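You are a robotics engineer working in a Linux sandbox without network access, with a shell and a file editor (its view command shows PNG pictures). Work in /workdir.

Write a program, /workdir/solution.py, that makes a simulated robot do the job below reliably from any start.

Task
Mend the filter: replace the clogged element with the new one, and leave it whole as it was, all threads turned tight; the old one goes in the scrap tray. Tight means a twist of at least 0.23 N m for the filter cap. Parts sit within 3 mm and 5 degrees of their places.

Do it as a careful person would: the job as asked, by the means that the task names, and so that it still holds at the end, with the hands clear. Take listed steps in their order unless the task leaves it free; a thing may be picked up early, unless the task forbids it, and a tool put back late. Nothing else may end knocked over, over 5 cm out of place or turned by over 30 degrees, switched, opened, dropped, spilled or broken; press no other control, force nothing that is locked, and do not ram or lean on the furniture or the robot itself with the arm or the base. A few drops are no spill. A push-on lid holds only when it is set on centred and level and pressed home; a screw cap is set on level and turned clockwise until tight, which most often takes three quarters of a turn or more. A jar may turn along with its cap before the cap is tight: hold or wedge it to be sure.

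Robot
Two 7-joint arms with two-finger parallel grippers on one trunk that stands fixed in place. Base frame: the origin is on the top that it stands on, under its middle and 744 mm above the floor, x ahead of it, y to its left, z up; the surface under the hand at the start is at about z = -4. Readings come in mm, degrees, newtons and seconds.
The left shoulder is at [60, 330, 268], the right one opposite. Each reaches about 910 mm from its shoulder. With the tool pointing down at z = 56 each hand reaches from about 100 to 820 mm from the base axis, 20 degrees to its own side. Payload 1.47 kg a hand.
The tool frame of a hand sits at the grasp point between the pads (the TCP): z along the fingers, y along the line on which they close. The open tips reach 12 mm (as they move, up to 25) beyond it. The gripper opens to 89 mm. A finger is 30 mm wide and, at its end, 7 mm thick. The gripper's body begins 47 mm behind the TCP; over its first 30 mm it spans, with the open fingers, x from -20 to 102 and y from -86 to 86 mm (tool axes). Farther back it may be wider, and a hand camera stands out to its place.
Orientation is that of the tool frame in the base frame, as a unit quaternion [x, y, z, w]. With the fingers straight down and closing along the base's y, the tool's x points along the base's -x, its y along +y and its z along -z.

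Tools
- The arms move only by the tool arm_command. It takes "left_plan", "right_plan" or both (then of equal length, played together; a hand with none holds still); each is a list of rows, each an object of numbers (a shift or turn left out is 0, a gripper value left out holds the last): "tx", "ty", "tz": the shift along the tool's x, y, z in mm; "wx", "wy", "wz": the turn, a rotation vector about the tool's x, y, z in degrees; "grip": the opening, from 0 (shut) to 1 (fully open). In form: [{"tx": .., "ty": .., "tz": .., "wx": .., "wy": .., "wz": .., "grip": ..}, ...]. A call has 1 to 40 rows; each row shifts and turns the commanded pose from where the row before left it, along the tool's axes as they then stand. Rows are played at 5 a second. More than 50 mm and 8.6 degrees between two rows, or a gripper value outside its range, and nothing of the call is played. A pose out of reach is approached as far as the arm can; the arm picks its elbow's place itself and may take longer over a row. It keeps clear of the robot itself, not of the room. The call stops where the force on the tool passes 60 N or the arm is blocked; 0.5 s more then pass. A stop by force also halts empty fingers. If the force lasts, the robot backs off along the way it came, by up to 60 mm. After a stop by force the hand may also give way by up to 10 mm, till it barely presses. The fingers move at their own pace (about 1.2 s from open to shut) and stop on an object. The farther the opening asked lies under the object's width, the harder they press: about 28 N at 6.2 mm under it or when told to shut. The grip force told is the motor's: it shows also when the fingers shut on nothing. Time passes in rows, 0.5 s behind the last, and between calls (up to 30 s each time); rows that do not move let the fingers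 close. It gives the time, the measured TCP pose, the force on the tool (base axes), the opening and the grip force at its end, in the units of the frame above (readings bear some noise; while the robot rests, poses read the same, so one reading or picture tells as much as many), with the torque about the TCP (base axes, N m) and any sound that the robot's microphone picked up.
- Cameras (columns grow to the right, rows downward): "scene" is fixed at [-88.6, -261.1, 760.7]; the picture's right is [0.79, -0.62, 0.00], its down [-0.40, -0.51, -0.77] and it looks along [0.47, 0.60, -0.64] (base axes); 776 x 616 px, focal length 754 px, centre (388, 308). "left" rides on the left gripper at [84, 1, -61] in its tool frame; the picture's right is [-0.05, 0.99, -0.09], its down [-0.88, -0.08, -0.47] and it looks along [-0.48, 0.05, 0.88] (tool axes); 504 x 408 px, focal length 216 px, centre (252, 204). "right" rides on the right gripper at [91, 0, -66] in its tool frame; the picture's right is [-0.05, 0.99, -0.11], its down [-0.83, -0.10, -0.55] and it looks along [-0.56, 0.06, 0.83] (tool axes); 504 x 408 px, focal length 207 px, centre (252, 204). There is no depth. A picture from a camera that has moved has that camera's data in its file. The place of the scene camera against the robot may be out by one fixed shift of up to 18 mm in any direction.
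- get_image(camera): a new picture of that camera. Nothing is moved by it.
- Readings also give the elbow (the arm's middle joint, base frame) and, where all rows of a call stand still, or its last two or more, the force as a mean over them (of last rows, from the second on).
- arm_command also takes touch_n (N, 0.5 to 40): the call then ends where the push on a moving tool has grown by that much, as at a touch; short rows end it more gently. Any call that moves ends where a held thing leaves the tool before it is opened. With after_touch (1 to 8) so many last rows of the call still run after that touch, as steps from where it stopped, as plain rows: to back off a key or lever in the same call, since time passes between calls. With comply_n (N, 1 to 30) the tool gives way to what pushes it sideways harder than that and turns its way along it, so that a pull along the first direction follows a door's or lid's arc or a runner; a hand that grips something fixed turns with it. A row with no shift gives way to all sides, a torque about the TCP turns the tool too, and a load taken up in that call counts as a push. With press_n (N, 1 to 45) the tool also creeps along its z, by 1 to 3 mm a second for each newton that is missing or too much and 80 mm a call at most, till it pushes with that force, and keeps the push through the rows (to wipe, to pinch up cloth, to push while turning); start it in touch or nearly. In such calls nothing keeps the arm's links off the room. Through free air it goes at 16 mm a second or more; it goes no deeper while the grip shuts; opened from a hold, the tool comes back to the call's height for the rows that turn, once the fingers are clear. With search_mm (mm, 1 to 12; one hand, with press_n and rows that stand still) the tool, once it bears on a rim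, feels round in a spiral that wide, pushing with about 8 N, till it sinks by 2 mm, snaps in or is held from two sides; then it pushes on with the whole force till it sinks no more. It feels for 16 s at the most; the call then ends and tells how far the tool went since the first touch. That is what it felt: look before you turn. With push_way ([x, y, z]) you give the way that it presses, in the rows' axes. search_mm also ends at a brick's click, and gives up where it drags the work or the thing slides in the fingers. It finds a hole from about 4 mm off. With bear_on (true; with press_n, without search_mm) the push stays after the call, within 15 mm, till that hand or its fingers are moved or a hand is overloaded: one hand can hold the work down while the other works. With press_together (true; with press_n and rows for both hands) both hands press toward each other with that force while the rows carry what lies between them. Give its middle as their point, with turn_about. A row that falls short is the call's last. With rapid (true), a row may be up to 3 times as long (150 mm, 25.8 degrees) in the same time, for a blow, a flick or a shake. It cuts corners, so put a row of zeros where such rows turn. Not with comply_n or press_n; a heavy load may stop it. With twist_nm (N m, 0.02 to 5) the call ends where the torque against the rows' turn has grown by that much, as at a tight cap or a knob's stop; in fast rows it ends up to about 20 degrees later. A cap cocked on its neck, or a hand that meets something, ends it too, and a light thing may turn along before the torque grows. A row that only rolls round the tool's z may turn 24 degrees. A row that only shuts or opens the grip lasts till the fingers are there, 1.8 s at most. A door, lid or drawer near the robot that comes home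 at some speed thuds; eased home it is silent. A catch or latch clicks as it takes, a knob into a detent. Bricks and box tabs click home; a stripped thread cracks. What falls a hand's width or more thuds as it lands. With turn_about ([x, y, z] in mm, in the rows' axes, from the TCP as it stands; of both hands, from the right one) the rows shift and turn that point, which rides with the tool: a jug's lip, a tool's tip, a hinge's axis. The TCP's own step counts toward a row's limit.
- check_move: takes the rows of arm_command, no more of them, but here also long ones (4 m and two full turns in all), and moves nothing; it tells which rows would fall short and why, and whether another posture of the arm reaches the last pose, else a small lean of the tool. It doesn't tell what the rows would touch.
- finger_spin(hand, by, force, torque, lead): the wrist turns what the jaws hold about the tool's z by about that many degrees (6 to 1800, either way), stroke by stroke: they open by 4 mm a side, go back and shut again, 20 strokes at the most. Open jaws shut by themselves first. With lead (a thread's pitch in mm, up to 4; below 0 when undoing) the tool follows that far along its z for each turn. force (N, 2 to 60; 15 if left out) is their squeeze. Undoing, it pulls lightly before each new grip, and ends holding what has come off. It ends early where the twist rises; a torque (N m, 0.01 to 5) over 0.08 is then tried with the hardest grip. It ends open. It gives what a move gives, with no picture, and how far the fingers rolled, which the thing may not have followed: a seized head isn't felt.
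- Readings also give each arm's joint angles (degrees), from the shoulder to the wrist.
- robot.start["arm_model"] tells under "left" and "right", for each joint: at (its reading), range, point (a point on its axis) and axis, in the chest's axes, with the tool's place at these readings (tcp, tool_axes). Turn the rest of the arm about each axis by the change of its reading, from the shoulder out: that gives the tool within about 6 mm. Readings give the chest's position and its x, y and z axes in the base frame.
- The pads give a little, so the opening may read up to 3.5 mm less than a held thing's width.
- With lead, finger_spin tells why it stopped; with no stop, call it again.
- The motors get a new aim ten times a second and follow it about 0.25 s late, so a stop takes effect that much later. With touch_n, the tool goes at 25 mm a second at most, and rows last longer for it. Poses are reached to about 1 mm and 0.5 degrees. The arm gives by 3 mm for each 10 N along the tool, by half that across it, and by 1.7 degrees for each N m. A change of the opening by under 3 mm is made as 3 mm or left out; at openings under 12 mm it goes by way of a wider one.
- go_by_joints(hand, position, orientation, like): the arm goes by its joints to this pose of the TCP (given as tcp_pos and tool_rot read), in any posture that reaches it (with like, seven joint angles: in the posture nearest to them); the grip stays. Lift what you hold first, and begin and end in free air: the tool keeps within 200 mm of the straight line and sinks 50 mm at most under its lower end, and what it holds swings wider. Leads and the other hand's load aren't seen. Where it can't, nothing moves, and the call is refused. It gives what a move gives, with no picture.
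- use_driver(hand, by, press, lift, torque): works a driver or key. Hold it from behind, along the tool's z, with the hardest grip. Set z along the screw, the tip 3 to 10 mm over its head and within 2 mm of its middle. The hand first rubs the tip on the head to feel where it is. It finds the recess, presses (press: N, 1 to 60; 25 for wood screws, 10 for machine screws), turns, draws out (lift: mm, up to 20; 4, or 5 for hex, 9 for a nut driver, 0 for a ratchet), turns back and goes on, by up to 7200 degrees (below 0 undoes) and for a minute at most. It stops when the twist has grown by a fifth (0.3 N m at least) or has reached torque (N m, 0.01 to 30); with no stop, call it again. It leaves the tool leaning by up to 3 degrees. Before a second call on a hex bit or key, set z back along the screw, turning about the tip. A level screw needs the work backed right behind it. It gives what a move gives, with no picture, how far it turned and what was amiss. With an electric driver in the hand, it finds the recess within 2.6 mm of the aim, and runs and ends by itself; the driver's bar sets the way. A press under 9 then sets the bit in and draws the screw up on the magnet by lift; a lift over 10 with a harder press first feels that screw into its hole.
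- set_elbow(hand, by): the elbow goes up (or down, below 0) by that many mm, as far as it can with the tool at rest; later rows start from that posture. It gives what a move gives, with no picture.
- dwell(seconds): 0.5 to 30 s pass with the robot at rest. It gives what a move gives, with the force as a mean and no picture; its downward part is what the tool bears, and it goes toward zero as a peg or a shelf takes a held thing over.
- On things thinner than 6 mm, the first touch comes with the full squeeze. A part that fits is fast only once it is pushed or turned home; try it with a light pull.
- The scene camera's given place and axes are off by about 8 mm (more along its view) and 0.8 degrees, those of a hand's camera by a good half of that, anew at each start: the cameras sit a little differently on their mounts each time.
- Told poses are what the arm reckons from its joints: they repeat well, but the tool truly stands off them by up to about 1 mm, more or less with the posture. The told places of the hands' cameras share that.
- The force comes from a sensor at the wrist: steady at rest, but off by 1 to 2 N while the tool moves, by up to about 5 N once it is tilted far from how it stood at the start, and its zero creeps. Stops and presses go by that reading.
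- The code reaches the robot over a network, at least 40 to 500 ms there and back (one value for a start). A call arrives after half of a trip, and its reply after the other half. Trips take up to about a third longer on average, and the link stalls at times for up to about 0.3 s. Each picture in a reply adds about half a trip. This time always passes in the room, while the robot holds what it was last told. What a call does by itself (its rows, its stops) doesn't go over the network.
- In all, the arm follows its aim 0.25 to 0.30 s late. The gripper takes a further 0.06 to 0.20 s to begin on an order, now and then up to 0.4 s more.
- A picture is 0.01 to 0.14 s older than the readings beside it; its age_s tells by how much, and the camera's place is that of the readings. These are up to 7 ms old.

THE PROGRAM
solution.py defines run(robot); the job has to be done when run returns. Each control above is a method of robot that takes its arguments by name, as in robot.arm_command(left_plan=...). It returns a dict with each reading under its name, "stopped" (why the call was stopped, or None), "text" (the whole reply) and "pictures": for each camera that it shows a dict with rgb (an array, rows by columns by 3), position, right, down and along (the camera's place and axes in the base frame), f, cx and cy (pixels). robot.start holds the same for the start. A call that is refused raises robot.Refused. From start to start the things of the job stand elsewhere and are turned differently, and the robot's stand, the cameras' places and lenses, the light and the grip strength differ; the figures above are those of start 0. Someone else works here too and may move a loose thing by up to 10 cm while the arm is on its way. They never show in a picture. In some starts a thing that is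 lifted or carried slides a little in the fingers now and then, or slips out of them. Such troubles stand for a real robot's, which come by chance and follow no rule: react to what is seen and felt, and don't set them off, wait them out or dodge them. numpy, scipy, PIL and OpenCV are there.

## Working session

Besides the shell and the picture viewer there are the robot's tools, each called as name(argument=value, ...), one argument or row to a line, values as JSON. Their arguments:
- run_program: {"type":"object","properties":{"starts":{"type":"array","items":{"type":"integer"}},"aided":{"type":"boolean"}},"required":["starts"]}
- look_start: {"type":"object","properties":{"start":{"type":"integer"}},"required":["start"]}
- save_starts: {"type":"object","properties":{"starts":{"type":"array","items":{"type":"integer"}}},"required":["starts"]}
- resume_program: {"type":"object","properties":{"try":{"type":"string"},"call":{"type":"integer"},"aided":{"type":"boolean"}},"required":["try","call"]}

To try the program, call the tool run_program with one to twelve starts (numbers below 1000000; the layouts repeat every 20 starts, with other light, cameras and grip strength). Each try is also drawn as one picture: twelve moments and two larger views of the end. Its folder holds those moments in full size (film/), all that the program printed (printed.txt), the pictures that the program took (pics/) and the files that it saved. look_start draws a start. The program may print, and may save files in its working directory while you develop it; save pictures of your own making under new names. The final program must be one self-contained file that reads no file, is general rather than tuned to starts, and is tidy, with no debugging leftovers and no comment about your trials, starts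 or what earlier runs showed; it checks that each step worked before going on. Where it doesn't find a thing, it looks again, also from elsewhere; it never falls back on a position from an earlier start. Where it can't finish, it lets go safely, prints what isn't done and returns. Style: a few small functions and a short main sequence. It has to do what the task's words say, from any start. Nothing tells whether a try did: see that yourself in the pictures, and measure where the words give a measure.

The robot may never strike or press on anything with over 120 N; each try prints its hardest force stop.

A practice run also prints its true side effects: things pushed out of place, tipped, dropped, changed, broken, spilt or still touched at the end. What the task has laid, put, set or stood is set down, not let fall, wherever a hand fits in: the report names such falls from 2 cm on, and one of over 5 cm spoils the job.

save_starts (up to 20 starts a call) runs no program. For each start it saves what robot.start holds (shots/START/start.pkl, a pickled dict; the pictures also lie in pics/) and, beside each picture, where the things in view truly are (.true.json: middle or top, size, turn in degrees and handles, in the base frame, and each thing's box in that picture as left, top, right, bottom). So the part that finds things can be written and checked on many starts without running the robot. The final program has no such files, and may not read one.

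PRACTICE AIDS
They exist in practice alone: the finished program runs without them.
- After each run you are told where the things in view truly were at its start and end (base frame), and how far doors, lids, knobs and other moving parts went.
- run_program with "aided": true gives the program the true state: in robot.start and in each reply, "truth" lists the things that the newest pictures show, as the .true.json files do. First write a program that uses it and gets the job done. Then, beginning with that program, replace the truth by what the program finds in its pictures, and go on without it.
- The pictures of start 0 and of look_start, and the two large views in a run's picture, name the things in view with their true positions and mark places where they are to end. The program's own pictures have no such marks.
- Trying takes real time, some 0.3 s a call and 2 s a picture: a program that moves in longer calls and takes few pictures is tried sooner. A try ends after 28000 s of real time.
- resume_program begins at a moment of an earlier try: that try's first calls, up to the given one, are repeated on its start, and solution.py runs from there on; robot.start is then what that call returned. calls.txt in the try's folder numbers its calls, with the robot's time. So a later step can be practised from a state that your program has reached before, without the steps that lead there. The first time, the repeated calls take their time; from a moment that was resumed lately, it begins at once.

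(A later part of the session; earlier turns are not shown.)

```bash
cd /workdir && cat src/70_find.py src/80_handle.py src/90_run.py
```

```text
# ---------------------------------------------------------------- looking for things

def survey(arm, bench):
    """Pictures of the whole table, each time from somewhat other places."""
    recentre(arm, bench, 130)
    arm.grip(OPEN)
    views = []
    for place in ((300, 160, 390), (330, 0, 400), (330, -190, 400), (480, -150, 400)):
        place = place + RANDOM.uniform(-20, 20, 3) * [1, 1, 0]
        arm.go(np.r_[place, arm.azimuth(place) + 130, 12 + RANDOM.uniform(-5, 5)])
        views.append(arm.look())
    return views


def inspect(arm, bench, part):
    """Close pictures of a part from three sides."""
    views, azimuth = [], arm.azimuth(part.middle)
    above = np.r_[part.middle[:2], max(part.middle[2] + part.drop + 80, bench.top + LOOSE + 15)]
    changes = np.array(list(product((0, 50, -50, -100, -150), (0, 50, -50), (0, 40, 80, 140), (0, 20, -20, 40, -40))))
    places = above + changes[:, :3] @ [compass(azimuth), compass(azimuth + 90), UP]
    for side in np.copysign(120, arm.yaw - arm.azimuth(arm.pos)) * np.array([1, 0, -1]):
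        poses = np.c_[places, azimuth + side + changes[:, 3], np.zeros(len(places))]
        approach(arm, bench, poses, effort(arm, bench, poses) + abs(changes).sum(axis=1) / 40, gap=0)
        if arm.opening < OPEN - 3:
            arm.grip(OPEN)
        views.append(arm.look())
    bench.update_bare(views)
    return views


def settled(views, bench, part):
    """A part that seems to stand upright on the table or on its seat does so exactly."""
    if part.tilt > 5:
        return part
    rests = [z for z in (bench.top + part.half, bench.seated(part).middle[2]) if abs(z - part.middle[2]) < 2.5]
    return refine(views, part.at(np.r_[part.middle[:2], rests or part.middle[2]]), loose=False)


def recognise(views, part):
    """The part's pose in close pictures: as believed, or else any pose near there."""
    near = best_match(views, part, part.middle + RANDOM.normal(0, 6, (3000, 3)), unit(RANDOM.normal(0, 1, (3000, 3))))
    guesses = [guess.at(guess.middle, sign * guess.axis) for guess in (part, near) for sign in (1, -1)]
    return best_fit(views, [guess for guess in guesses if guess.shape is not CAP or guess.tilt < 135])


def identify(views, bench, part, found):
    """Which part was found; the two elements differ only in their paper."""
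    if part.shape is not ELEMENT:
        return part
    return bench.new if amberness(views, found) > (0.11 if part is bench.new else 0.2) else bench.old


def locate(arm, bench, part):
    """Measure where a part is. If it isn't where it was, search in turn round there and on the whole table."""
    for searches in range(6):
        views = inspect(arm, bench, part)
        screened = bench.screened(views, part)
        found = recognise(screened, part)
        if agreement(screened, found) > 0.5:
            which = identify(views, bench, part, found) if searches else part
            which.move_to(settled(screened, bench, found))
            if which is part:
                return
        part.move_to(bench.search(survey(arm, bench) if searches % 2 else views, part))
    raise Mishap(f"the {part.name} isn't to be found")


def calibrate(views, cap, top):
    """Fit the cap's axis and size together with the error of the camera's mount."""
    def model(x):
        views[0].camera.error = x[3:]
        scale = cap.scale + x[2]
        return cap.at(np.r_[cap.middle[:2] + x[:2], top - scale * (CAP.height - CAP.body / 2)], UP, scale)

    cap = model(np.zeros(9))
    cap = best_match(views, cap, cap.middle + RANDOM.normal(0, 6, (500, 3)) * [1, 1, 0], UP, loose=False)
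    return fit(views, model, [10, 10, 0.05, 5, 5, 5, 0.3, 0.3, 0.3], (16, 14, 12, 10, 8, 6, 4, 3, 2, 2, 2))


def measure_filter(arm, bench):
    """Find the filter's axis and size, and the camera's true place, from all round the cap."""
    head = bench.cap.point(CAP.height)
    head[2] = bench.closed = feel(arm, bench, head + 8 * UP)
    views = []
    for yaw, aside, above in ((-120, 0, 130), (-120, -5, 45), (-120, 90, 55), (0, 90, 55), (0, -5, 45),
                              (0, 0, 130), (120, 0, 130), (120, 90, 55), (120, -5, 45)):
        pose = aim(head, arm.azimuth(head) + yaw, 0, [aside, 0, above])
        way = route(arm, bench, pose)
        if arm.reaches(way):
            arm.go(*way)
            views.append(arm.look())
    scale = (head[2] - bench.top) / (CAP.seat - THREAD + CAP.height)
    cap = calibrate(views, bench.cap.at(head, UP, scale), head[2])
    if agreement(views, cap) < 0.5 or abs(cap.scale - scale) > 0.05:
        raise Mishap("the cap doesn't look as it should")
    bench.set_filter(cap)


# ---------------------------------------------------------------- handling the parts

def tilt_left(upright):
    """The quarter turns by which a held part still lies over when the hand sets it down."""
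    return next(tilt for tilt in (0, 90, -90, 180, -180) if -38 <= upright - tilt <= 70)


def grasp(part, yaw, lean):
    """The hand pose that takes a part. A leaning hand takes a disc or the cap's head with its pads' corners."""
    reach, upright = tip_reach(part.width), wrap(lean + part.pitch(yaw))
    if part.shape is ELEMENT:
        return aim(part.point(ELEMENT.pinch) if part.tilt < 45 else part.middle, yaw, lean, [0, 0, reach - 12])
    flat = upright if abs(upright) < 135 else wrap(upright, 180)
    return aim(part.point(part.shape.pinch), yaw, lean, [-12 * np.clip(flat / 15, -1, 1), 0, reach - 3.5])


def grasps(arm, part, leans=LEANS):
    """All hand poses whose fingers close across the part's axis."""
    azimuth = arm.azimuth(part.middle)
    yaws = [*YAWS] if length(part.axis[:2]) < 0.1 else wrap(heading(part.axis) - azimuth + np.array([0, 180]))
    return [grasp(part, azimuth + yaw, lean) for yaw in yaws if abs(yaw) < 160 for lean in leans]


def handy_places(arm, bench, near, margin):
    """Free places on the table, the nearest and easiest to reach first."""
    places = bench.free_places(margin)
    if not len(places):
        raise Mishap("there is no free place on the table")
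    costs = strain(arm, np.c_[places + 40 * UP, arm.azimuth(places), np.zeros(len(places))]) + apart(places, near) / 150
    return places[np.argsort(costs)]


def close_on(arm, bench, part, pose):
    """Come down round the part and shut the fingers on it."""
    arm.grip(part.width + 20)
    above = aim(pose[:3] + 6 * UP, *pose[3:], 12 * UP)
    arm.go(above, step=5, touch_n=5) or arm.go(pose, step=3, touch_n=5)
    if length(arm.pos - pose[:3]) > 2.5:
        bench.snags.append(pose)
        arm.rise(20)
        raise Mishap(f"the hand met something on its way to the {part.name}")
    if not arm.grips(part):
        raise Mishap(f"the {part.name} isn't between the fingers")


def pick(arm, bench, part, target):
    """Take a part so that it can be stood upright, and so that the arm reaches the target with it."""
    poses, part.fell = grasps(arm, part), False
    costs = effort(arm, bench, poses, part.width + 20, part)
    costs += [abs(tilt_left(wrap(lean + part.pitch(yaw)))) / 15 for *_, yaw, lean in poses]
    if target and part.tilt < 1:
        there = {lean: effort(arm, bench, grasps(arm, target, [lean]), part.width + 14, target).min() for lean in LEANS}
        costs += [there[lean] for *_, lean in poses]
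    close_on(arm, bench, part, approach(arm, bench, poses, costs))
    arm.take(part)


def check_hold(arm):
    """Look at the part in the fingers; returns the picture, with the part covered."""
    hold = arm.hold
    if not arm.grips(hold.part):
        raise Mishap(f"the {hold.part.name} slipped out")
    view = arm.look()
    believed = hold.placed(view.tcp, view.rot)
    seen = best_fit([view], [Hold(hold.part, hold.middle + [x, 0, z], hold.upright + turn).placed(view.tcp, view.rot)
                             for x, z, turn in product((0, -5, 5), (0, -5, 5), (0, -15, 15))])
    upright = wrap(arm.lean + seen.pitch(arm.yaw))
    if (length(view.project(seen.middle) - view.project(believed.middle)) > 3
            or length(seen.middle - believed.middle) > 4 or abs(wrap(upright - hold.upright)) > 5):
        if agreement([view], seen) > max(0.45, agreement([view], believed) + 0.15):
            arm.hold = Hold(hold.part, view.rot.inv().apply(seen.middle - view.tcp) * [1, 0, 1], upright)
            raise Mishap(f"the {hold.part.name} slid in the fingers")
    return view.cover([believed.surface(2)])


def lower(arm, pose):
    """Lower the held part toward a pose till it rests; returns how far above the pose that was."""
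    if not arm.go(raised(pose, 20), step=5, touch_n=6):
        if apart(arm.pose, pose) > 0.7:
            arm.go(raised(pose, 20))
        if not arm.go(raised(pose, -12), step=2, touch_n=7):
            raise Mishap(f"the {arm.hold.part.name} found no rest")
    return arm.pos[2] - pose[2]


def release(arm):
    part = arm.hold.part
    part.move_to(arm.hold.placed(arm.pos, arm.rot))
    arm.hold = None
    arm.grip(arm.opening + 14)
    arm.go(aim(arm.pos + 20 * UP, arm.yaw, arm.lean, 20 * UP), step=8)


def set_down(arm, bench, pose):
    if lower(arm, pose) > (8 if arm.hold.exact else 25):
        bench.snags.append(pose)
        raise Mishap(f"something is in the way of the {arm.hold.part.name}")
    release(arm)


def set_aside(arm, bench):
    """Set the held part on a free place, as upright as it can be; if it lies over, with room to turn it further."""
    hold, tilt = arm.hold, tilt_left(arm.hold.upright)
    part = hold.part
    height = part.radius if abs(tilt) == 90 else part.half if tilt == 0 else part.shape.height * part.scale - part.half
    places = handy_places(arm, bench, arm.pos, part.radius + 40)
    places = places[:900:9] if tilt or abs(hold.upright) > 25 else places[:150:3]
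    poses, *later = ([aim(place + UP * height, arm.azimuth(place) + yaw, lean, hold.middle) for place in places for yaw in YAWS]
                     for lean in ([hold.upright - tilt, min(LEANS), max(LEANS)] if tilt else [hold.upright]))
    costs = sum(effort(arm, bench, some, part.width + 20) for some in (poses, *later)) + apart(np.array(poses), arm.pose) / 200
    pose = approach(arm, bench, poses, costs)
    check_hold(arm)
    set_down(arm, bench, pose)


def carry_to(arm, bench, target):
    """Bring the held part upright over its target; returns the hand's pose there."""
    hold = arm.hold
    poses = [aim(target.middle, arm.azimuth(target.middle) + yaw, hold.upright, hold.middle) for yaw in YAWS]
    return approach(arm, bench, poses, effort(arm, bench, poses, hold.part.width + 14, target))


def push_home(arm, pose):
    """Lower the held part onto its seat. If it catches, push a little harder, then feel round for the hole."""
    gap = lower(arm, pose)
    for search in (False, True):
        if gap > 2:
            if search:
                arm.play([{}] * 3, press_n=8, search_mm=4, push_way=arm.rot.inv().apply(-UP).tolist())
            arm.rise(-gap - 8, step=2, touch_n=12)
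            gap = arm.pos[2] - pose[2]
    return abs(gap) < 2.5


def take_head(arm, bench, yaw):
    """Grip the head of the cap on the filter, with the wrist wound to one side."""
    pose = grasp(bench.cap, arm.azimuth(bench.cap.middle) + yaw, 0)
    pose[:2] = bench.housing.middle[:2]
    if length(arm.pos - pose[:3]) > 5:
        return close_on(arm, bench, bench.cap, approach(arm, bench, [pose], [0]))
    arm.grip(bench.cap.width + 20)
    arm.roll(arm.yaw - pose[3])
    arm.go(pose)
    if not arm.grips(bench.cap):
        raise Mishap("the cap isn't between the fingers")


def turn_cap(arm, bench, by, step, twist):
    """Turn the gripped cap along its thread; true if the twist grew by this much."""
    start = arm.yaw
    stopped = arm.roll(by, step, PITCH, twist_nm=twist)
    bench.cap.middle = bench.cap.middle + UP * PITCH * (arm.yaw - start) / 360
    return stopped


def unscrew(arm, bench):
    """Turn the cap stroke by stroke till it follows a light pull; ends holding it."""
    for _ in range(8):
        take_head(arm, bench, -120)
        if turn_cap(arm, bench, -240, 20, 2.0):
            break
        start = arm.pos
        if not arm.rise(10, step=2, touch_n=6):
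            bench.cap.middle = bench.cap.middle + arm.pos - start
            return arm.take(bench.cap)
    raise Mishap("the cap doesn't come off")


def tighten(arm, bench):
    """Turn the cap down till it begins to bind, then slowly on; true if it reaches the closing twist."""
    for _ in range(8):
        take_head(arm, bench, 120)
        if turn_cap(arm, bench, 240, 12, 0.12):
            take_head(arm, bench, 120)
            for _ in range(25):
                if turn_cap(arm, bench, 8, 0.5, max(TIGHT - max(arm.twist, 0), 0.05)):
                    return True
    return False


# ---------------------------------------------------------------- the steps
# A step is called again and again till it answers DONE, or BACK to have the step before it checked.

DONE, BACK = 1, -1


def park_left_arm(arm, bench):
    """Lift the left hand and swing it out to its own side, with the elbow away from the work."""
    arm.robot.arm_command(left_plan=[{"tz": -20}] * 3)
    place = [295, 737, 400] + RANDOM.uniform(-10, 10, 3)
    reply = arm.robot.go_by_joints(hand="left", position=place.tolist(), orientation=attitude(180).as_quat().tolist(),
                                   like=[-150, 0, 90, 90, 0, 90, 120])
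    if length(reply["left_tcp_pos"] - place) < 50:
        return DONE


def take_stock(arm, bench):
    """Find the table, the filter, the new element and the tray."""
    arm.camera.error = np.zeros(6)
    views = survey(arm, bench)
    bench.chart(views)
    middles = CELLS[~bench.bulky] + UP * (bench.top + CAP.seat - THREAD + CAP.body / 2)
    bench.set_filter(best_match(views, bench.cap, middles, UP, loose=False))
    bench.new.move_to(bench.search(views, bench.new))
    bench.top = feel(arm, bench, handy_places(arm, bench, bench.cap.middle, 70)[0])
    measure_filter(arm, bench)
    bench.chart(views)
    bench.new.move_to(bench.search(views, bench.new))
    return DONE


def take_off(arm, bench, part):
    """Take a part off the filter and stand it on the table."""
    if not arm.hold:
        locate(arm, bench, part)
        if part.tilt < 1 and abs(part.point(0)[2] - bench.top) < 3:
            return DONE
        if part is bench.cap and part.tilt < 1 and apart(part.middle, bench.housing.middle) < 4:
            unscrew(arm, bench)
        else:
            pick(arm, bench, part, None)
    set_aside(arm, bench)


def scrap(arm, bench, part):
    """Stand a part in the scrap tray."""
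    def target():
        return part.at(bench.tray[0] + UP * part.half)

    if not arm.hold:
        locate(arm, bench, part)
        if tray_depth(part.surface(), *bench.tray).min() > 0 and not part.fell:
            return DONE
        pick(arm, bench, part, target())
    if not arm.hold.exact:
        return set_aside(arm, bench)
    planned = target()
    pose = carry_to(arm, bench, planned)
    if not bench.find_tray([check_hold(arm)]):
        set_aside(arm, bench)
        bench.find_tray(survey(arm, bench))
    elif apart(target().middle, planned.middle) < 20:
        set_down(arm, bench, pose)


def install(arm, bench, part):
    """Set a part on its seat in the filter."""
    target = bench.seated(part)
    if not arm.hold:
        locate(arm, bench, part)
        if part.tilt < 1 and length(part.middle - target.middle) < 2.5 and not part.fell:
            return DONE
        if bench.shaken and apart(part.middle, target.middle) > 70:
            return BACK
        pick(arm, bench, part, target)
    if not arm.hold.exact:
        return set_aside(arm, bench)
    pose = carry_to(arm, bench, target)
    check_hold(arm)
    if not push_home(arm, pose):
        raise Mishap(f"the {part.name} didn't go home")
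    release(arm)


def screw_on(arm, bench):
    """Tighten the cap and feel that it is as far down as it was; if not, take it off again."""
    tight = tighten(arm, bench)
    arm.grip(bench.cap.width + 20)
    arm.rise(40)
    if tight and feel(arm, bench, bench.cap.point(CAP.height)) < bench.closed + 1:
        return DONE
    print("Trying again: the cap didn't run down its thread")
    bench.shaken = True
    locate(arm, bench, bench.cap)
    unscrew(arm, bench)
    arm.hold.exact = False
    return BACK


def withdraw(arm, bench):
    """Set down what is held, on a free place or else straight below, and lift the open hand clear."""
    if arm.hold:
        with suppress(Mishap):
            set_aside(arm, bench)
    if arm.hold:
        arm.rise(bench.top - arm.pos[2], step=5, touch_n=6)
        release(arm)
    recentre(arm, bench)
    arm.grip(OPEN)
    return DONE


# ---------------------------------------------------------------- the job

def regain(arm, bench):
    """After a mishap: expect a lost part under the hand, doubt a held one, and free empty fingers."""
    if arm.hold and arm.grips(arm.hold.part):
        arm.hold.exact = False
        return
    if arm.hold:
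        part, arm.hold = arm.hold.part, None
        on_table = part.at(np.r_[arm.pos[:2], bench.top + part.half])
        part.move_to(on_table if apart(arm.pos, bench.housing.middle) > 60 else bench.seated(part))
        part.fell = True
    arm.grip(arm.opening + 14)


def work(arm, bench, steps):
    """Go through the steps, starting anew after each mishap; returns those that stay undone."""
    done = 0
    for _ in range(8 * len(steps)):
        if done == len(steps):
            break
        _, step, *parts = steps[done]
        try:
            answer = step(arm, bench, *parts)
            done += answer or 0
            bench.shaken &= answer != DONE
        except (Mishap, arm.robot.Refused) as trouble:
            print(f"Trying again: {trouble}")
            bench.shaken = True
            with suppress(Mishap):
                regain(arm, bench)
    return [step[0] for step in steps[done:]]


def run(robot):
    arm, bench = Arm(robot), Bench()
    undone = work(arm, bench, [
        ("move the left arm aside", park_left_arm),
        ("find the filter, the new element and the tray", take_stock),
        ("take off the cap", take_off, bench.cap),
        ("take off the retainer", take_off, bench.retainer),
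        ("take off the strainer", take_off, bench.strainer),
        ("put the clogged element in the scrap tray", scrap, bench.old),
        ("fit the new element", install, bench.new),
        ("refit the strainer", install, bench.strainer),
        ("refit the retainer", install, bench.retainer),
        ("set the cap on", install, bench.cap),
        ("screw the cap tight", screw_on)])
    undone += work(arm, bench, [("lift the hand clear", withdraw)])
    print("Not done: " + "; ".join(undone) if undone else "The filter is mended.")
```

```bash
cd /workdir && cat dev/hook.py dev/inj.py dev/scen.py dev/mk.sh dev/ev.sh dev/lg.sh
```

```text
# ---- dev recorder
import pickle as _pk, sys as _sys, time as _time
_LOG = open('log.txt', 'w'); TRUTH = {}
np.set_printoptions(precision=2, suppress=True, linewidth=200)
_print = print
def log(*a): _print(*a, file=_LOG); _LOG.flush()
def _where():
    f = _sys._getframe(2); out = []
    while f and f.f_code.co_name != 'run':
        if f.f_code.co_name not in ('play', 'go', 'look', '<lambda>', '<listcomp>', 'wrapped', 'work'): out.append(f.f_code.co_name)
        f = f.f_back
    return '.'.join(out[::-1][-3:])
class _Rec:
    def __init__(s, robot):
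        s._r = robot; s.start = robot.start; s.Refused = robot.Refused; s.n = 0; s.last = robot.start; s._upd(robot.start)
        _pk.dump({k: v for k, v in robot.start.items()}, open('start.pk', 'wb'))
    def _upd(s, r):
        for o in r.get('truth', []): TRUTH[o['name']] = o
    def __getattr__(s, name):
        def call(**k):
            r = getattr(s._r, name)(**k); s.n += 1; s._upd(r); w = _where()
            if name == 'get_image':
                p = dict(r['pictures'][k['camera']]); p.update(truth=dict(TRUTH), width=s.last['right_gripper_width'], side=k['camera'], tcp=np.array(s.last['right_tcp_pos']), rot=s.last['right_tool_rot'])
                _pk.dump(p, open(f'{s.n:03d}_{w}.pkl', 'wb')); log(s.n, w, 'PIC')
            elif name == 'check_move': log(s.n, w, 'CHECK', r['text'][:200].replace('\n', ' '))
            else:
                s.last = r
                extra = {k: str(v)[:150] for k, v in r.items() if not k.startswith(('left_', 'right_', 'chest', 'stopped in', 'right joints', 'left joints')) and k not in ('t', 'text', 'pictures', 'truth', 'stopped', 'arm_model')}
                log(s.n, w, 't', r['t'], r['right_tcp_pos'], 'F', r['right_force'], 'Tz', r['right_wrist_torque'][2], 'w', r['right_gripper_width'], r['right_gripper_force'], 'j', np.round(r['right_joint angles']).astype(int).tolist(), (r['stopped'] or '')[:60], extra or '')
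            return r
        return call
_NAMES = {'cap': 'filter cap'}
def _true(part):
    for k, o in TRUTH.items():
        if part.name in k and 'centre' in o: return o
def _say(tag, part, *more):
    o = _true(part)
    if part.middle is None: return log('##', tag, part.name, None)
    log('##', tag, part.name, 'foot', part.point(0), 'tilt %.1f s %.3f' % (part.tilt, part.scale), *more, '| true', o and (o['centre'][:2], o['foot_top_z'], o['tilt']))
def _wrap(name, after):
    f = globals()[name]
    def wrapped(*a, **k):
        r = f(*a, **k); after(r, *a); return r
    globals()[name] = wrapped
_wrap('agreement', lambda r, views, part: _say('agree ' + _where(), part, 'A %.2f' % r))
_wrap('locate', lambda r, arm, bench, part: _say('located', part))
_wrap('take_stock', lambda r, arm, bench: (_say('stock', bench.cap, 'top', bench.top, 'cam', arm.camera.error), _say('stock', bench.new)))
_wrap('lower', lambda r, arm, pose: log('## lower', round(r, 2), arm.pos - pose[:3]))
_wrap('feel', lambda r, *a: log('## feel', round(r, 2)))
def _map(r, arm, bench, *a):
    h = bench.heights(); im = np.dstack([bench.bare * 120, bench.bare * 120 + np.sqrt(h) * 9 * ~bench.bulky, bench.bare * 120 + np.sqrt(h) * 7]).astype(np.uint8)
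    cv2.imwrite(f'map{arm.robot.n:03d}.png', im)
_wrap('handy_places', _map)
def print(*a): _print(*a); log('!!', *a)
_run = run
def run(robot):
    try: _run(_Rec(robot))
    except Exception as e:
        import traceback; log(traceback.format_exc()); _print('CRASH', repr(e)[:200])
_LAYOUTS = {0: [290.0, 160.0], 1: [245.0, 57.0], 2: [240.0, 88.0], 3: [318.0, -91.0], 4: [274.0, 120.0], 5: [311.0, 35.0], 6: [178.0, 78.0], 7: [293.0, 33.0], 8: [297.0, 18.0], 9: [258.0, 139.0], 10: [274.0, 22.0], 11: [535.0, 25.0], 12: [250.0, 160.0], 13: [243.0, 20.0], 14: [277.0, 172.0], 15: [278.0, 147.0], 16: [286.0, 90.0], 17: [314.0, 94.0], 18: [305.0, 7.0], 19: [320.0, 36.0]}

_PLAN = {}
def _todo(kind, part):
    if 'layout' not in _PLAN:
        c = _ROBOT[0].cap0; _PLAN['layout'] = min(_LAYOUTS, key=lambda k: length(np.subtract(_LAYOUTS[k], c)))
        _PLAN['left'] = SCEN.get(_PLAN['layout'], '').split()
    for e in _PLAN['left']:
        k, n, *arg = e.split(':')
        if k == kind and part.name.startswith(n):
            _PLAN['left'].remove(e); log('!! INJECT', e); return float(arg[0]) if arg else 1.0
_ROBOT = []
def _note(r, arm, bench): arm.robot.cap0 = bench.cap.middle[:2]; _ROBOT.append(arm.robot); _ROBOT.append(bench)
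_wrap('measure_filter', _note)
_check_hold = check_hold
def check_hold(arm):
    part = arm.hold.part; w = _where()
    if 'set_aside' in w:
        a = _todo('lay', part)
        if a:
            arm.go(np.r_[arm.pos[:2], arm.pos[2], arm.azimuth(arm.pos) + 90, 0]); arm.go(np.r_[arm.pose[:4], 50])
            if a > 1: arm.rise(a - arm.pos[2], step=5, touch_n=4)
            else: arm.rise(-arm.pos[2], step=5, touch_n=4)
            arm.grip(OPEN); arm.rise(120)
        elif _todo('drop', part): arm.grip(OPEN)
    else:
        d = _todo('over', part)
        if d: arm.go(arm.pose + [d, 0, 0, 0, 0]); arm.grip(OPEN); arm.rise(25)
    return _check_hold(arm)
_push_home = push_home
def push_home(arm, pose):
    d = _todo('off', arm.hold.part)
    return _push_home(arm, pose + np.r_[compass(RANDOM.uniform(0, 360)) * (d or 0), 0, 0])
SCEN = {0: 'lay:cap', 6: 'lay:ret lay:str', 8: 'lay:clog', 10: 'off:new:2 off:str:2 off:ret:2.5 off:cap:3', 14: 'off:new:3.5 off:str:3.5 off:ret:4 off:cap:5',
        16: 'over:clog:5 over:str:15', 18: 'over:new:20 over:ret:15', 19: 'over:cap:15', 2: 'drop:cap drop:ret drop:str', 1: 'lay:ret:90 lay:str:90'}
cd /workdir; cat src/*.py dev/hook.py "$@" > solution.py && python -c "import solution"; rm -f log.txt; python -m pyflakes solution.py 2>/dev/null | head; date
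# events of a run, short
grep -E '^(##|!!)' runs/$1/log.txt | grep -v '## located' | sed -E 's/## (agree )?(persist\.)?//; s/ s [0-9.]+//; s/\.0([],])/\1/g; s/ +/ /g' | uniq | cut -c1-150
# calls from..to of a run
awk -v a=$2 -v b=$3 '$1+0==a{p=1} $1+0>b{p=0} p' runs/$1/log.txt | grep -v 'every row is in reach' | sed -E 's/right hand would fall short//; s/stopped in row/STOP/; s/\(right hand\)//' | cut -c1-${4:-170}
```

run_program(
  starts=[0,6,8,10,14,16,18,19,2,1],
  aided=true,
)

```text
start 0: the program ran to its end; ended at 942 s after 566 calls; force stops 0; side effects: none; picture: runs/018_start0/film.png
truly, at the start (base frame, mm): new element middle [270.0, 303.0, 32.0], turned -62.0 degrees; filter cap middle [290.0, 160.0, 103.0], turned 177.0 degrees; diesel scrap top [379.0, 22.0, 0.0], turned -79.0 degrees; scrap tray middle [379.0, 22.0, 8.0], turned -79.0 degrees; leaflet middle [578.0, 256.0, 121.0], turned -94.0 degrees
truly, at the end (base frame, mm): new element middle [291.0, 160.0, 72.0], turned 17.0 degrees; filter cap middle [290.0, 160.0, 101.0], turned 95.0 degrees; clogged element middle [380.0, 25.0, 36.0], turned -55.0 degrees; diesel scrap top [381.0, 23.0, 0.0], turned -79.0 degrees; scrap tray middle [381.0, 23.0, 8.0], turned -79.0 degrees
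Trying again: the cap slipped out
Trying again: the cap slid in the fingers
Trying again: the new element isn't between the fingers
Trying again: the arm fell short
The filter is mended.

start 6: the program ran to its end; ended at 841 s after 483 calls; force stops 0; side effects: none; picture: runs/018_start6/film.png
truly, at the start (base frame, mm): new element middle [233.0, 207.0, 38.0], turned 95.0 degrees; filter cap middle [178.0, 78.0, 112.0], turned -75.0 degrees; diesel scrap top [151.0, -142.0, 2.0], turned -101.0 degrees; leaflet middle [439.0, 210.0, 134.0], turned -76.0 degrees
truly, at the end (base frame, mm): new element middle [179.0, 79.0, 81.0], turned 85.0 degrees; filter cap middle [178.0, 78.0, 112.0], turned -179.0 degrees; clogged element middle [151.0, -144.0, 41.0], turned -130.0 degrees; diesel scrap top [151.0, -142.0, 2.0], turned -101.0 degrees; leaflet middle [439.0, 210.0, 134.0], turned -76.0 degrees; scrap tray middle [151.0, -142.0, 10.0], turned -101.0 degrees
Trying again: the retainer slipped out
Trying again: the strainer slipped out
Trying again: the retainer slid in the fingers
The filter is mended.

start 8: the program ran to its end; ended at 876 s after 492 calls; force stops 0; side effects: none; picture: runs/018_start8/film.png
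truly, at the start (base frame, mm): new element middle [348.0, 191.0, 38.0], turned 57.0 degrees; filter cap middle [297.0, 18.0, 114.0], turned 95.0 degrees; diesel scrap top [239.0, -214.0, 4.0], turned -145.0 degrees; scrap tray middle [239.0, -214.0, 13.0], turned -145.0 degrees; leaflet middle [633.0, -14.0, 139.0], turned -104.0 degrees
truly, at the end (base frame, mm): new element middle [297.0, 18.0, 81.0], turned 51.0 degrees; filter cap middle [297.0, 18.0, 112.0], turned -39.0 degrees; clogged element middle [240.0, -215.0, 43.0], turned -132.0 degrees; diesel scrap top [239.0, -214.0, 4.0], turned -145.0 degrees; scrap tray middle [239.0, -214.0, 13.0], turned -145.0 degrees; leaflet middle [633.0, -14.0, 139.0], turned -104.0 degrees
Trying again: stopped in row 6 (right hand): the held thing left the tool; the commanded pose is now the measured one
Trying again: the cap isn't between the fingers
The filter is mended.

start 10: the program ran to its end; ended at 3711 s after 1758 calls; force stops 0; side effects: none; picture: runs/018_start10/film.png
truly, at the start (base frame, mm): new element middle [348.0, 116.0, 33.0], turned 95.0 degrees; filter cap middle [274.0, 22.0, 108.0], turned -88.0 degrees; diesel scrap top [255.0, -221.0, -2.0], turned -71.0 degrees; leaflet middle [582.0, -54.0, 137.0], turned -93.0 degrees; scrap tray middle [255.0, -221.0, 7.0], turned -71.0 degrees
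truly, at the end (base frame, mm): new element middle [274.0, 22.0, 76.0], turned 100.0 degrees; filter cap middle [274.0, 22.0, 118.0], turned 178.0 degrees; clogged element middle [256.0, -224.0, 37.0], turned -104.0 degrees; diesel scrap top [255.0, -220.0, -2.0], turned -71.0 degrees; leaflet middle [582.0, -54.0, 137.0], turned -93.0 degrees; scrap tray middle [255.0, -220.0, 7.0], turned -71.0 degrees
Trying again: the cap didn't go home
Trying again: the cap slid in the fingers
Trying again: the cap didn't go home
Trying again: the cap didn't go home
Trying again: the cap didn't go home
Trying again: stopped in row 6 (right hand): the held thing left the tool; the commanded pose is now the measured one
Trying again: the cap didn't go home
Trying again: the cap slid in the fingers
Trying again: the arm fell short
Trying again: the arm fell short
Trying again: the cap didn't go home
Trying again: the cap didn't go home
Trying again: the cap slid in the fingers
Trying again: the arm fell short
Trying again: the cap didn't go home
Trying again: the cap slid in the fingers
Trying again: the cap didn't go home
Trying again: the cap didn't go home
Not done: set the cap on; screw the cap tight

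start 14: the program ran to its end; ended at 883 s after 477 calls; force stops 0; side effects: none; picture: runs/018_start14/film.png
truly, at the start (base frame, mm): new element middle [318.0, 288.0, 40.0], turned -122.0 degrees; filter cap middle [277.0, 172.0, 117.0], turned -85.0 degrees; diesel scrap top [145.0, -18.0, 3.0], turned -85.0 degrees; leaflet middle [577.0, 207.0, 140.0], turned -80.0 degrees; scrap tray middle [145.0, -18.0, 11.0], turned -85.0 degrees
truly, at the end (base frame, mm): new element middle [277.0, 172.0, 84.0], turned -173.0 degrees; filter cap middle [277.0, 172.0, 117.0], turned 165.0 degrees; clogged element middle [145.0, -20.0, 44.0], turned -137.0 degrees; scrap tray middle [145.0, -18.0, 11.0], turned -85.0 degrees; leaflet middle [577.0, 207.0, 140.0], turned -80.0 degrees
Trying again: stopped in row 17 (right hand): the held thing left the tool; the commanded pose is now the measured one
The filter is mended.

start 16: the program ran to its end; ended at 1688 s after 1066 calls; force stops 0; side effects: diesel clogged was dropped, not set down; picture: runs/018_start16/film.png
truly, at the start (base frame, mm): new element middle [215.0, 207.0, 30.0], turned 122.0 degrees; filter cap middle [286.0, 90.0, 101.0], turned -99.0 degrees; diesel scrap top [247.0, -99.0, -2.0], turned -34.0 degrees; leaflet middle [517.0, 30.0, 123.0], turned -71.0 degrees; scrap tray middle [247.0, -99.0, 6.0], turned -34.0 degrees
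truly, at the end (base frame, mm): new element middle [286.0, 90.0, 69.0], turned 108.0 degrees; strainer middle [218.0, 207.0, 2.0], turned 125.0 degrees; retainer middle [43.0, 148.0, 0.0], turned -104.0 degrees; filter cap middle [140.0, 90.0, 40.0], turned 37.0 degrees; clogged element middle [309.0, 225.0, 37.0], turned -156.0 degrees; diesel scrap top [304.0, 237.0, 1.0], turned 88.0 degrees; leaflet middle [518.0, 30.0, 123.0], turned -72.0 degrees; scrap tray middle [304.0, 237.0, 9.0], turned 88.0 degrees
in: the clogged element slid in the fingers
Trying again: the clogged element slipped out
Trying again: the strainer slipped out
Trying again: the hand met something on its way to the strainer
Trying again: the hand met something on its way to the strainer
Trying again: the hand met something on its way to the strainer
Trying again: the hand met something on its way to the strainer
Trying again: the hand met something on its way to the strainer
Trying again: the hand met something on its way to the strainer
Trying again: the hand met something on its way to the strainer
Trying again: the hand met something on its way to the strainer
Trying again: the hand met something on its way to the strainer
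Trying again: the strainer slid in the fingers
Trying again: the hand met something on its way to the strainer
Trying again: the strainer slid in the fingers
Trying again: the strainer slid in the fingers
Trying again: the strainer slid in the fingers
Trying again: the strainer slid in the fingers
Trying again: the strainer slid in the fingers
Trying again: the strainer slid in the fingers
Trying again: the strainer slid in the fingers
Trying again: the strainer slid in the fingers
Trying again: the strainer slid in the fingers
Trying again: the strainer slid in the fingers
Trying again: the strainer slid in the fingers
Trying again: the strainer slid in the fingers
Trying again: the strainer slid in the fingers
Trying again: the strainer slid in the fingers
Trying again: the strainer slid in the fingers
Trying again: the strainer slid in the fingers
Trying again: the strainer slid in the fingers
Trying again: the strainer slid in the fingers
Trying again: the strainer slid in the fingers
Trying again: the strainer slid in the fingers
Trying again: the strainer slid in the fingers
Trying again: the strainer slid in the fingers
Trying again: the strainer slid in the fingers
Trying again: the strainer slid in the fingers
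Trying again: the strainer slid in the fingers
Trying again: the strainer slid in the fingers
Trying again: the strainer slid in the fingers
Trying again: the strainer slid in the fingers
Trying again: the strainer slid in the fingers
Trying again: the strainer slid in the fingers
Trying again: the strainer slid in the fingers
Trying again: the strainer slid in the fingers
Trying again: the strainer slid in the fingers
Trying again: the strainer slid in the fingers
Not done: refit the strainer; refit the retainer; set the cap on; screw the cap tight

start 18: the program ran to its end; ended at 3174 s after 1695 calls; force stops 0; side effects: none; picture: runs/018_start18/film.png
truly, at the start (base frame, mm): new element middle [326.0, 181.0, 31.0], turned 92.0 degrees; filter cap middle [305.0, 7.0, 100.0], turned 86.0 degrees; diesel scrap top [164.0, -145.0, 0.0], turned -96.0 degrees; leaflet middle [536.0, -101.0, 131.0], turned -105.0 degrees; scrap tray middle [164.0, -145.0, 8.0], turned -96.0 degrees
truly, at the end (base frame, mm): new element middle [306.0, 7.0, 70.0], turned 103.0 degrees; filter cap middle [305.0, 7.0, 108.0], turned 113.0 degrees; clogged element middle [165.0, -145.0, 35.0], turned -87.0 degrees; diesel scrap top [165.0, -144.0, 0.0], turned -96.0 degrees; leaflet middle [536.0, -101.0, 131.0], turned -105.0 degrees; scrap tray middle [165.0, -144.0, 8.0], turned -96.0 degrees
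 row 5 (right hand): the held thing left the tool; the commanded pose is now the measured one
Trying again: stopped in row 5 (right hand): the held thing left the tool; the commanded pose is now the measured one
Trying again: stopped in row 5 (right hand): the held thing left the tool; the commanded pose is now the measured one
Trying again: stopped in row 5 (right hand): the held thing left the tool; the commanded pose is now the measured one
Trying again: stopped in row 5 (right hand): the held thing left the tool; the commanded pose is now the measured one
Trying again: stopped in row 5 (right hand): the held thing left the tool; the commanded pose is now the measured one
Trying again: stopped in row 5 (right hand): the held thing left the tool; the commanded pose is now the measured one
Trying again: stopped in row 5 (right hand): the held thing left the tool; the commanded pose is now the measured one
Trying again: stopped in row 5 (right hand): the held thing left the tool; the commanded pose is now the measured one
Trying again: stopped in row 5 (right hand): the held thing left the tool; the commanded pose is now the measured one
Trying again: stopped in row 5 (right hand): the held thing left the tool; the commanded pose is now the measured one
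Trying again: stopped in row 5 (right hand): the held thing left the tool; the commanded pose is now the measured one
Trying again: stopped in row 5 (right hand): the held thing left the tool; the commanded pose is now the measured one
Trying again: stopped in row 5 (right hand): the held thing left the tool; the commanded pose is now the measured one
Trying again: stopped in row 5 (right hand): the held thing left the tool; the commanded pose is now the measured one
Trying again: stopped in row 5 (right hand): the held thing left the tool; the commanded pose is now the measured one
Trying again: stopped in row 5 (right hand): the held thing left the tool; the commanded pose is now the measured one
Trying again: stopped in row 5 (right hand): the held thing left the tool; the commanded pose is now the measured one
Trying again: stopped in row 5 (right hand): the held thing left the tool; the commanded pose is now the measured one
Trying again: stopped in row 5 (right hand): the held thing left the tool; the commanded pose is now the measured one
Trying again: stopped in row 5 (right hand): the held thing left the tool; the commanded pose is now the measured one
Not done: set the cap on; screw the cap tight

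start 19: the program ran to its end; ended at 10715 s after 7524 calls; force stops 0; side effects: diesel clogged was dropped, not set down; picture: runs/018_start19/film.png
truly, at the start (base frame, mm): new element middle [326.0, 162.0, 36.0], turned -47.0 degrees; filter cap middle [320.0, 36.0, 111.0], turned -105.0 degrees; diesel scrap top [226.0, -161.0, 1.0], turned -81.0 degrees; scrap tray middle [226.0, -161.0, 10.0], turned -81.0 degrees
truly, at the end (base frame, mm): new element middle [326.0, 162.0, 36.0], turned -47.0 degrees; strainer middle [261.0, 250.0, 6.0], turned -59.0 degrees; retainer middle [200.0, 131.0, 4.0], turned -56.0 degrees; filter cap middle [441.0, 170.0, 47.0], turned -106.0 degrees; clogged element middle [189.0, -165.0, 28.0], turned 6.0 degrees; diesel scrap top [223.0, -162.0, 1.0], turned -79.0 degrees; scrap tray middle [223.0, -162.0, 10.0], turned -79.0 degrees; leaflet middle [638.0, 37.0, 124.0], turned -106.0 degrees
ed element isn't to be found
Trying again: the clogged element isn't to be found
Trying again: the clogged element isn't to be found
Trying again: the clogged element isn't to be found
Trying again: the clogged element isn't to be found
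Trying again: the clogged element isn't to be found
Trying again: the clogged element isn't to be found
Trying again: the clogged element isn't to be found
Trying again: the clogged element isn't to be found
Trying again: the clogged element isn't to be found
Trying again: the clogged element isn't to be found
Trying again: the clogged element isn't to be found
Trying again: the clogged element isn't to be found
Trying again: the clogged element isn't to be found
Trying again: the clogged element isn't to be found
Trying again: the clogged element isn't to be found
Trying again: the clogged element isn't to be found
Trying again: the clogged element isn't to be found
Trying again: the clogged element isn't to be found
Trying again: the clogged element isn't to be found
Trying again: the clogged element isn't to be found
Trying again: the clogged element isn't to be found
Trying again: the clogged element isn't to be found
Trying again: the clogged element isn't to be found
Trying again: the clogged element isn't to be found
Trying again: the clogged element isn't to be found
Trying again: the arm fell short
Trying again: the clogged element isn't to be found
Trying again: the clogged element isn't to be found
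Trying again: the clogged element isn't to be found
Trying again: the clogged element isn't to be found
Trying again: the clogged element isn't to be found
Trying again: the clogged element isn't to be found
Trying again: the clogged element isn't to be found
Trying again: the clogged element isn't to be found
Trying again: the clogged element isn't to be found
Trying again: the clogged element isn't to be found
Trying again: the clogged element isn't to be found
Trying again: the clogged element isn't to be found
Trying again: the clogged element isn't to be found
Trying again: the clogged element isn't to be found
Trying again: the clogged element isn't to be found
Trying again: the clogged element isn't to be found
Trying again: the clogged element isn't to be found
Trying again: the clogged element isn't to be found
Trying again: the clogged element isn't to be found
Not done: put the clogged element in the scrap tray; fit the new element; refit the strainer; refit the retainer; set the cap on; screw the cap tight

start 2: the program ran to its end; ended at 2741 s after 1679 calls; force stops 0; side effects: none; picture: runs/018_start2/film.png
truly, at the start (base frame, mm): new element middle [248.0, 217.0, 35.0], turned -62.0 degrees; filter cap middle [240.0, 88.0, 114.0], turned 160.0 degrees; diesel scrap top [170.0, -172.0, -2.0], turned -129.0 degrees; leaflet middle [549.0, -45.0, 122.0], turned -79.0 degrees
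truly, at the end (base frame, mm): new element middle [248.0, 217.0, 35.0], turned -62.0 degrees; strainer middle [240.0, 88.0, 123.0], turned -90.0 degrees; retainer middle [240.0, 88.0, 134.0], turned -90.0 degrees; filter cap middle [232.0, -58.0, 45.0], turned -87.0 degrees; clogged element middle [240.0, 88.0, 79.0], turned -90.0 degrees; diesel scrap top [143.0, -202.0, -2.0], turned -130.0 degrees; leaflet middle [549.0, -45.0, 122.0], turned -79.0 degrees; scrap tray middle [143.0, -202.0, 6.0], turned -130.0 degrees
cap isn't between the fingers
Trying again: the cap isn't between the fingers
Trying again: the cap isn't between the fingers
Trying again: the cap isn't between the fingers
Trying again: the cap isn't between the fingers
Trying again: the cap isn't between the fingers
Trying again: the cap isn't between the fingers
Trying again: the cap isn't between the fingers
Trying again: the cap isn't between the fingers
Trying again: the cap isn't between the fingers
Trying again: the cap isn't between the fingers
Trying again: the cap isn't between the fingers
Trying again: the cap isn't between the fingers
Trying again: the cap isn't between the fingers
Trying again: the cap isn't between the fingers
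Trying again: the cap isn't between the fingers
Trying again: the cap isn't between the fingers
Trying again: the cap isn't between the fingers
Trying again: the cap isn't between the fingers
Trying again: the cap isn't between the fingers
Trying again: the cap isn't between the fingers
Trying again: the cap isn't between the fingers
Trying again: the cap isn't between the fingers
Trying again: the cap isn't between the fingers
Trying again: the cap isn't between the fingers
Trying again: the cap isn't between the fingers
Trying again: the cap isn't between the fingers
Trying again: the cap isn't between the fingers
Trying again: the cap isn't between the fingers
Trying again: the cap isn't between the fingers
Trying again: the cap isn't between the fingers
Trying again: the cap isn't between the fingers
Trying again: the cap isn't between the fingers
Trying again: the cap isn't between the fingers
Trying again: the cap isn't between the fingers
Trying again: the cap isn't between the fingers
Trying again: the cap isn't between the fingers
Trying again: the cap isn't between the fingers
Trying again: the cap isn't between the fingers
Trying again: the cap isn't between the fingers
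Trying again: the cap isn't between the fingers
Trying again: the cap isn't between the fingers
Trying again: the cap isn't between the fingers
Trying again: the cap isn't between the fingers
Trying again: the cap isn't between the fingers
Trying again: the cap isn't between the fingers
Trying again: the cap isn't between the fingers
Trying again: the cap isn't between the fingers
Not done: take off the cap; take off the retainer; take off the strainer; put the clogged element in the scrap tray; fit the new element; refit the strainer; refit the retainer; set the cap on; screw the cap tight

start 1: the program ran to its end; ended at 1210 s after 574 calls; force stops 0; side effects: none; picture: runs/018_start1/film.png
truly, at the start (base frame, mm): new element middle [220.0, 249.0, 37.0], turned -85.0 degrees; filter cap middle [245.0, 57.0, 109.0], turned -93.0 degrees; diesel scrap top [258.0, -142.0, 3.0], turned -64.0 degrees; leaflet middle [534.0, -79.0, 135.0], turned -99.0 degrees; scrap tray middle [258.0, -142.0, 11.0], turned -64.0 degrees
truly, at the end (base frame, mm): new element middle [246.0, 57.0, 78.0], turned -39.0 degrees; filter cap middle [245.0, 57.0, 109.0], turned -70.0 degrees; clogged element middle [261.0, -145.0, 41.0], turned -114.0 degrees; diesel scrap top [259.0, -142.0, 3.0], turned -64.0 degrees; leaflet middle [534.0, -79.0, 135.0], turned -99.0 degrees; scrap tray middle [259.0, -142.0, 11.0], turned -64.0 degrees
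Trying again: the retainer slipped out
Trying again: the arm fell short
Trying again: the arm fell short
Trying again: the retainer isn't between the fingers
The filter is mended.
```

```bash
cd /workdir && bash dev/ev.sh 018_start10 | head -90
```

```text
feel -5.96
feel 158.24
take_stock.measure_filter cap foot [273.69 22.52 58.41] tilt 0.0 A 0.85 | true ([274, 22], [57, 158], 0)
stock cap foot [273.69 22.52 58.41] tilt 0.0 top -5.958639865002144 cam [ 1.59 -2.15 1.24 -0.32 0.36 0.19] | true ([274, 22], [57, 158], 0)
stock new element foot [347.64 113.88 -14.68] tilt 3.9 | true ([348, 116], [-6, 72], 0)
take_off.locate cap foot [273.71 22.34 58.47] tilt 0.3 A 0.82 | true ([274, 22], [57, 158], 0)
lower 0.73 [ 0.02 -0.25 0.73]
take_off.locate cap foot [220.38 170.48 -5.36] tilt 0.2 A 0.90 | true ([220, 171], [-6, 94], 0)
take_off.locate retainer foot [273.67 22.69 122.91] tilt 1.8 A 0.93 | true ([274, 22], [122, 136], 0)
lower -1.17 [-0.04 0.96 -1.17]
take_off.locate retainer foot [360.01 210.87 -5.27] tilt 2.5 A 0.96 | true ([360, 211], [-6, 7], 0)
take_off.locate strainer foot [273.63 22.54 110.53] tilt 0.6 A 0.89 | true ([274, 22], [110, 128], 0)
lower -1.15 [-0.18 0.26 -1.15]
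take_off.locate strainer foot [ 379.9 -109.93 -4.73] tilt 0.6 A 0.93 | true ([380, -110], [-6, 11], 0)
scrap.locate clogged element foot [273.28 22.8 37.52] tilt 0.4 A 0.80 | true ([274, 22], [37, 115], 0)
lower -0.19 [ 0.67 0.62 -0.19]
scrap.locate clogged element foot [ 255.76 -224.58 -1.03] tilt 0.0 A 0.74 | true ([256, -224], [-2, 77], 0)
install.locate new element foot [347.9 115.75 -5.24] tilt 0.1 A 0.89 | true ([348, 116], [-6, 72], 0)
!! INJECT off:new:2
lower 0.59 [ 1.11 -0.23 0.59]
install.locate new element foot [273.08 22.83 37.71] tilt 0.1 A 0.86 | true ([273, 23], [37, 115], 0)
install.locate strainer foot [ 379.92 -110.01 -5.06] tilt 0.5 A 0.92 | true ([380, -110], [-6, 11], 0)
!! INJECT off:str:2
lower 0.45 [ 0.39 -0.09 0.45]
install.locate strainer foot [272.78 23.14 110.58] tilt 0.6 A 0.89 | true ([273, 23], [110, 128], 0)
install.locate retainer foot [359.93 211. -5.5 ] tilt 1.7 A 0.95 | true ([360, 211], [-6, 7], 0)
!! INJECT off:ret:2.5
lower 2.87 [-0.5 0.34 2.87]
install.locate retainer foot [274.56 21.43 122.87] tilt 1.8 A 0.96 | true ([275, 21], [122, 136], 0)
install.locate cap foot [220.23 170.48 -5.2 ] tilt 0.1 A 0.91 | true ([220, 171], [-6, 94], 0)
!! INJECT off:cap:3
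lower 2.37 [-0.72 2.18 2.37]
!! Trying again: the cap didn't go home
set_aside.check_hold.check_hold cap foot [363.9 175.61 171.92] tilt 2.3 A 0.81 | true ([363, 174], [169, 271], 1)
set_aside.check_hold.check_hold cap foot [360.37 169.86 163.58] tilt 0.1 A 0.21 | true ([363, 174], [169, 271], 1)
!! Trying again: the cap slid in the fingers
lower 1.77 [0.94 1.27 1.77]
install.locate cap foot [361.2 171.68 -5.08] tilt 0.1 A 0.89 | true ([361, 172], [-6, 94], 0)
install.locate retainer foot [274.72 21.28 122.61] tilt 0.4 A 0.97 | true ([275, 21], [122, 136], 0)
install.locate cap foot [361.1 171.61 -5.08] tilt 0.1 A 0.87 | true ([361, 172], [-6, 94], 0)
lower 1.77 [-0.29 -0.2 1.77]
install.locate cap foot [273.92 22.11 68.94] tilt 0.3 A 0.79 | true ([274, 22], [68, 168], 0)
lower 3.07 [-0.28 -0.17 3.07]
!! Trying again: the cap didn't go home
lower 1.5 [0.01 1.04 1.5 ]
install.locate cap foot [339.88 170.91 -5.13] tilt 0.1 A 0.80 | true ([340, 171], [-6, 94], 0)
install.locate retainer foot [274.73 21.36 122.69] tilt 1.5 A 0.97 | true ([275, 21], [122, 136], 0)
install.locate cap foot [339.98 170.88 -5.15] tilt 0.1 A 0.80 | true ([340, 171], [-6, 94], 0)
lower 2.17 [ 0.07 -0.04 2.17]
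install.locate cap foot [273.91 22.49 68.73] tilt 0.2 A 0.75 | true ([274, 22], [68, 168], 0)
lower 2.66 [-0.12 0.08 2.66]
!! Trying again: the cap didn't go home
lower 0.79 [0.88 0.99 0.79]
install.locate cap foot [341.46 170.68 -4.98] tilt 0.1 A 0.80 | true ([341, 171], [-6, 94], 0)
install.locate retainer foot [274.79 21.34 122.72] tilt 0.2 A 0.98 | true ([275, 21], [122, 136], 0)
install.locate cap foot [341.29 170.72 -5.07] tilt 0.1 A 0.80 | true ([341, 171], [-6, 94], 0)
lower 1.87 [0.04 0.01 1.87]
install.locate cap foot [273.8 22.57 68.88] tilt 0.2 A 0.77 | true ([274, 22], [68, 168], 0)
lower 3.61 [-0.85 -0.78 3.61]
!! Trying again: the cap didn't go home
!! Trying again: stopped in row 6 (right hand): the held thing left the tool; the commanded pose is now the measured one
install.locate cap foot [273.81 22.43 68.83] tilt 0.2 A 0.82 | true ([274, 22], [68, 168], 0)
lower 2.86 [0.13 0.34 2.86]
install.locate cap foot [273.68 22.41 68.88] tilt 0.1 A 0.88 | true ([274, 22], [68, 168], 0)
lower 2.81 [-0.12 -0.07 2.81]
!! Trying again: the cap didn't go home
set_aside.check_hold.check_hold cap foot [341.03 175.38 166.89] tilt 2.7 A 0.81 | true ([341, 173], [164, 269], 3)
set_aside.check_hold.check_hold cap foot [340.15 170.16 163.98] tilt 0.3 A 0.14 | true ([341, 173], [164, 269], 3)
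!! Trying again: the cap slid in the fingers
lower 0.49 [-0.29 -0.49 0.49]
install.locate cap foot [340.17 169.51 -5.04] tilt 0.1 A 0.90 | true ([340, 169], [-6, 94], 0)
install.locate retainer foot [274.62 21.35 122.63] tilt 0.9 A 0.98 | true ([275, 21], [122, 136], 0)
install.locate cap foot [340.18 169.45 -5.12] tilt 0.1 A 0.90 | true ([340, 169], [-6, 94], 0)
lower 1.76 [0.16 0.3 1.76]
install.locate cap foot [273.86 22.51 68.92] tilt 0.3 A 0.87 | true ([274, 22], [68, 168], 0)
lower 3.05 [-0.25 0.05 3.05]
install.locate cap foot [273.93 22.58 68.78] tilt 0.2 A 0.86 | true ([274, 22], [68, 168], 0)
lower 2.81 [0.01 0.29 2.81]
install.locate cap foot [273.47 22.26 68.83] tilt 0.1 A 0.86 | true ([273, 22], [68, 168], 0)
lower 2.96 [-0.12 0.01 2.96]
!! Trying again: the arm fell short
install.locate cap foot [273.84 22.6 68.67] tilt 0.3 A 0.84 | true ([274, 22], [68, 168], 0)
lower 2.69 [-0.1 0.04 2.69]
install.locate cap foot [273.83 22.44 68.62] tilt 0.1 A 0.84 | true ([274, 22], [68, 168], 0)
lower 2.75 [-0.32 0.17 2.75]
!! Trying again: the arm fell short
install.locate cap foot [273.79 22.29 68.68] tilt 0.1 A 0.86 | true ([274, 22], [68, 168], 0)
lower 2.81 [-0.42 0.1 2.81]
!! Trying again: the cap didn't go home
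lower 0.94 [ 1.47 -0.08 0.94]
```

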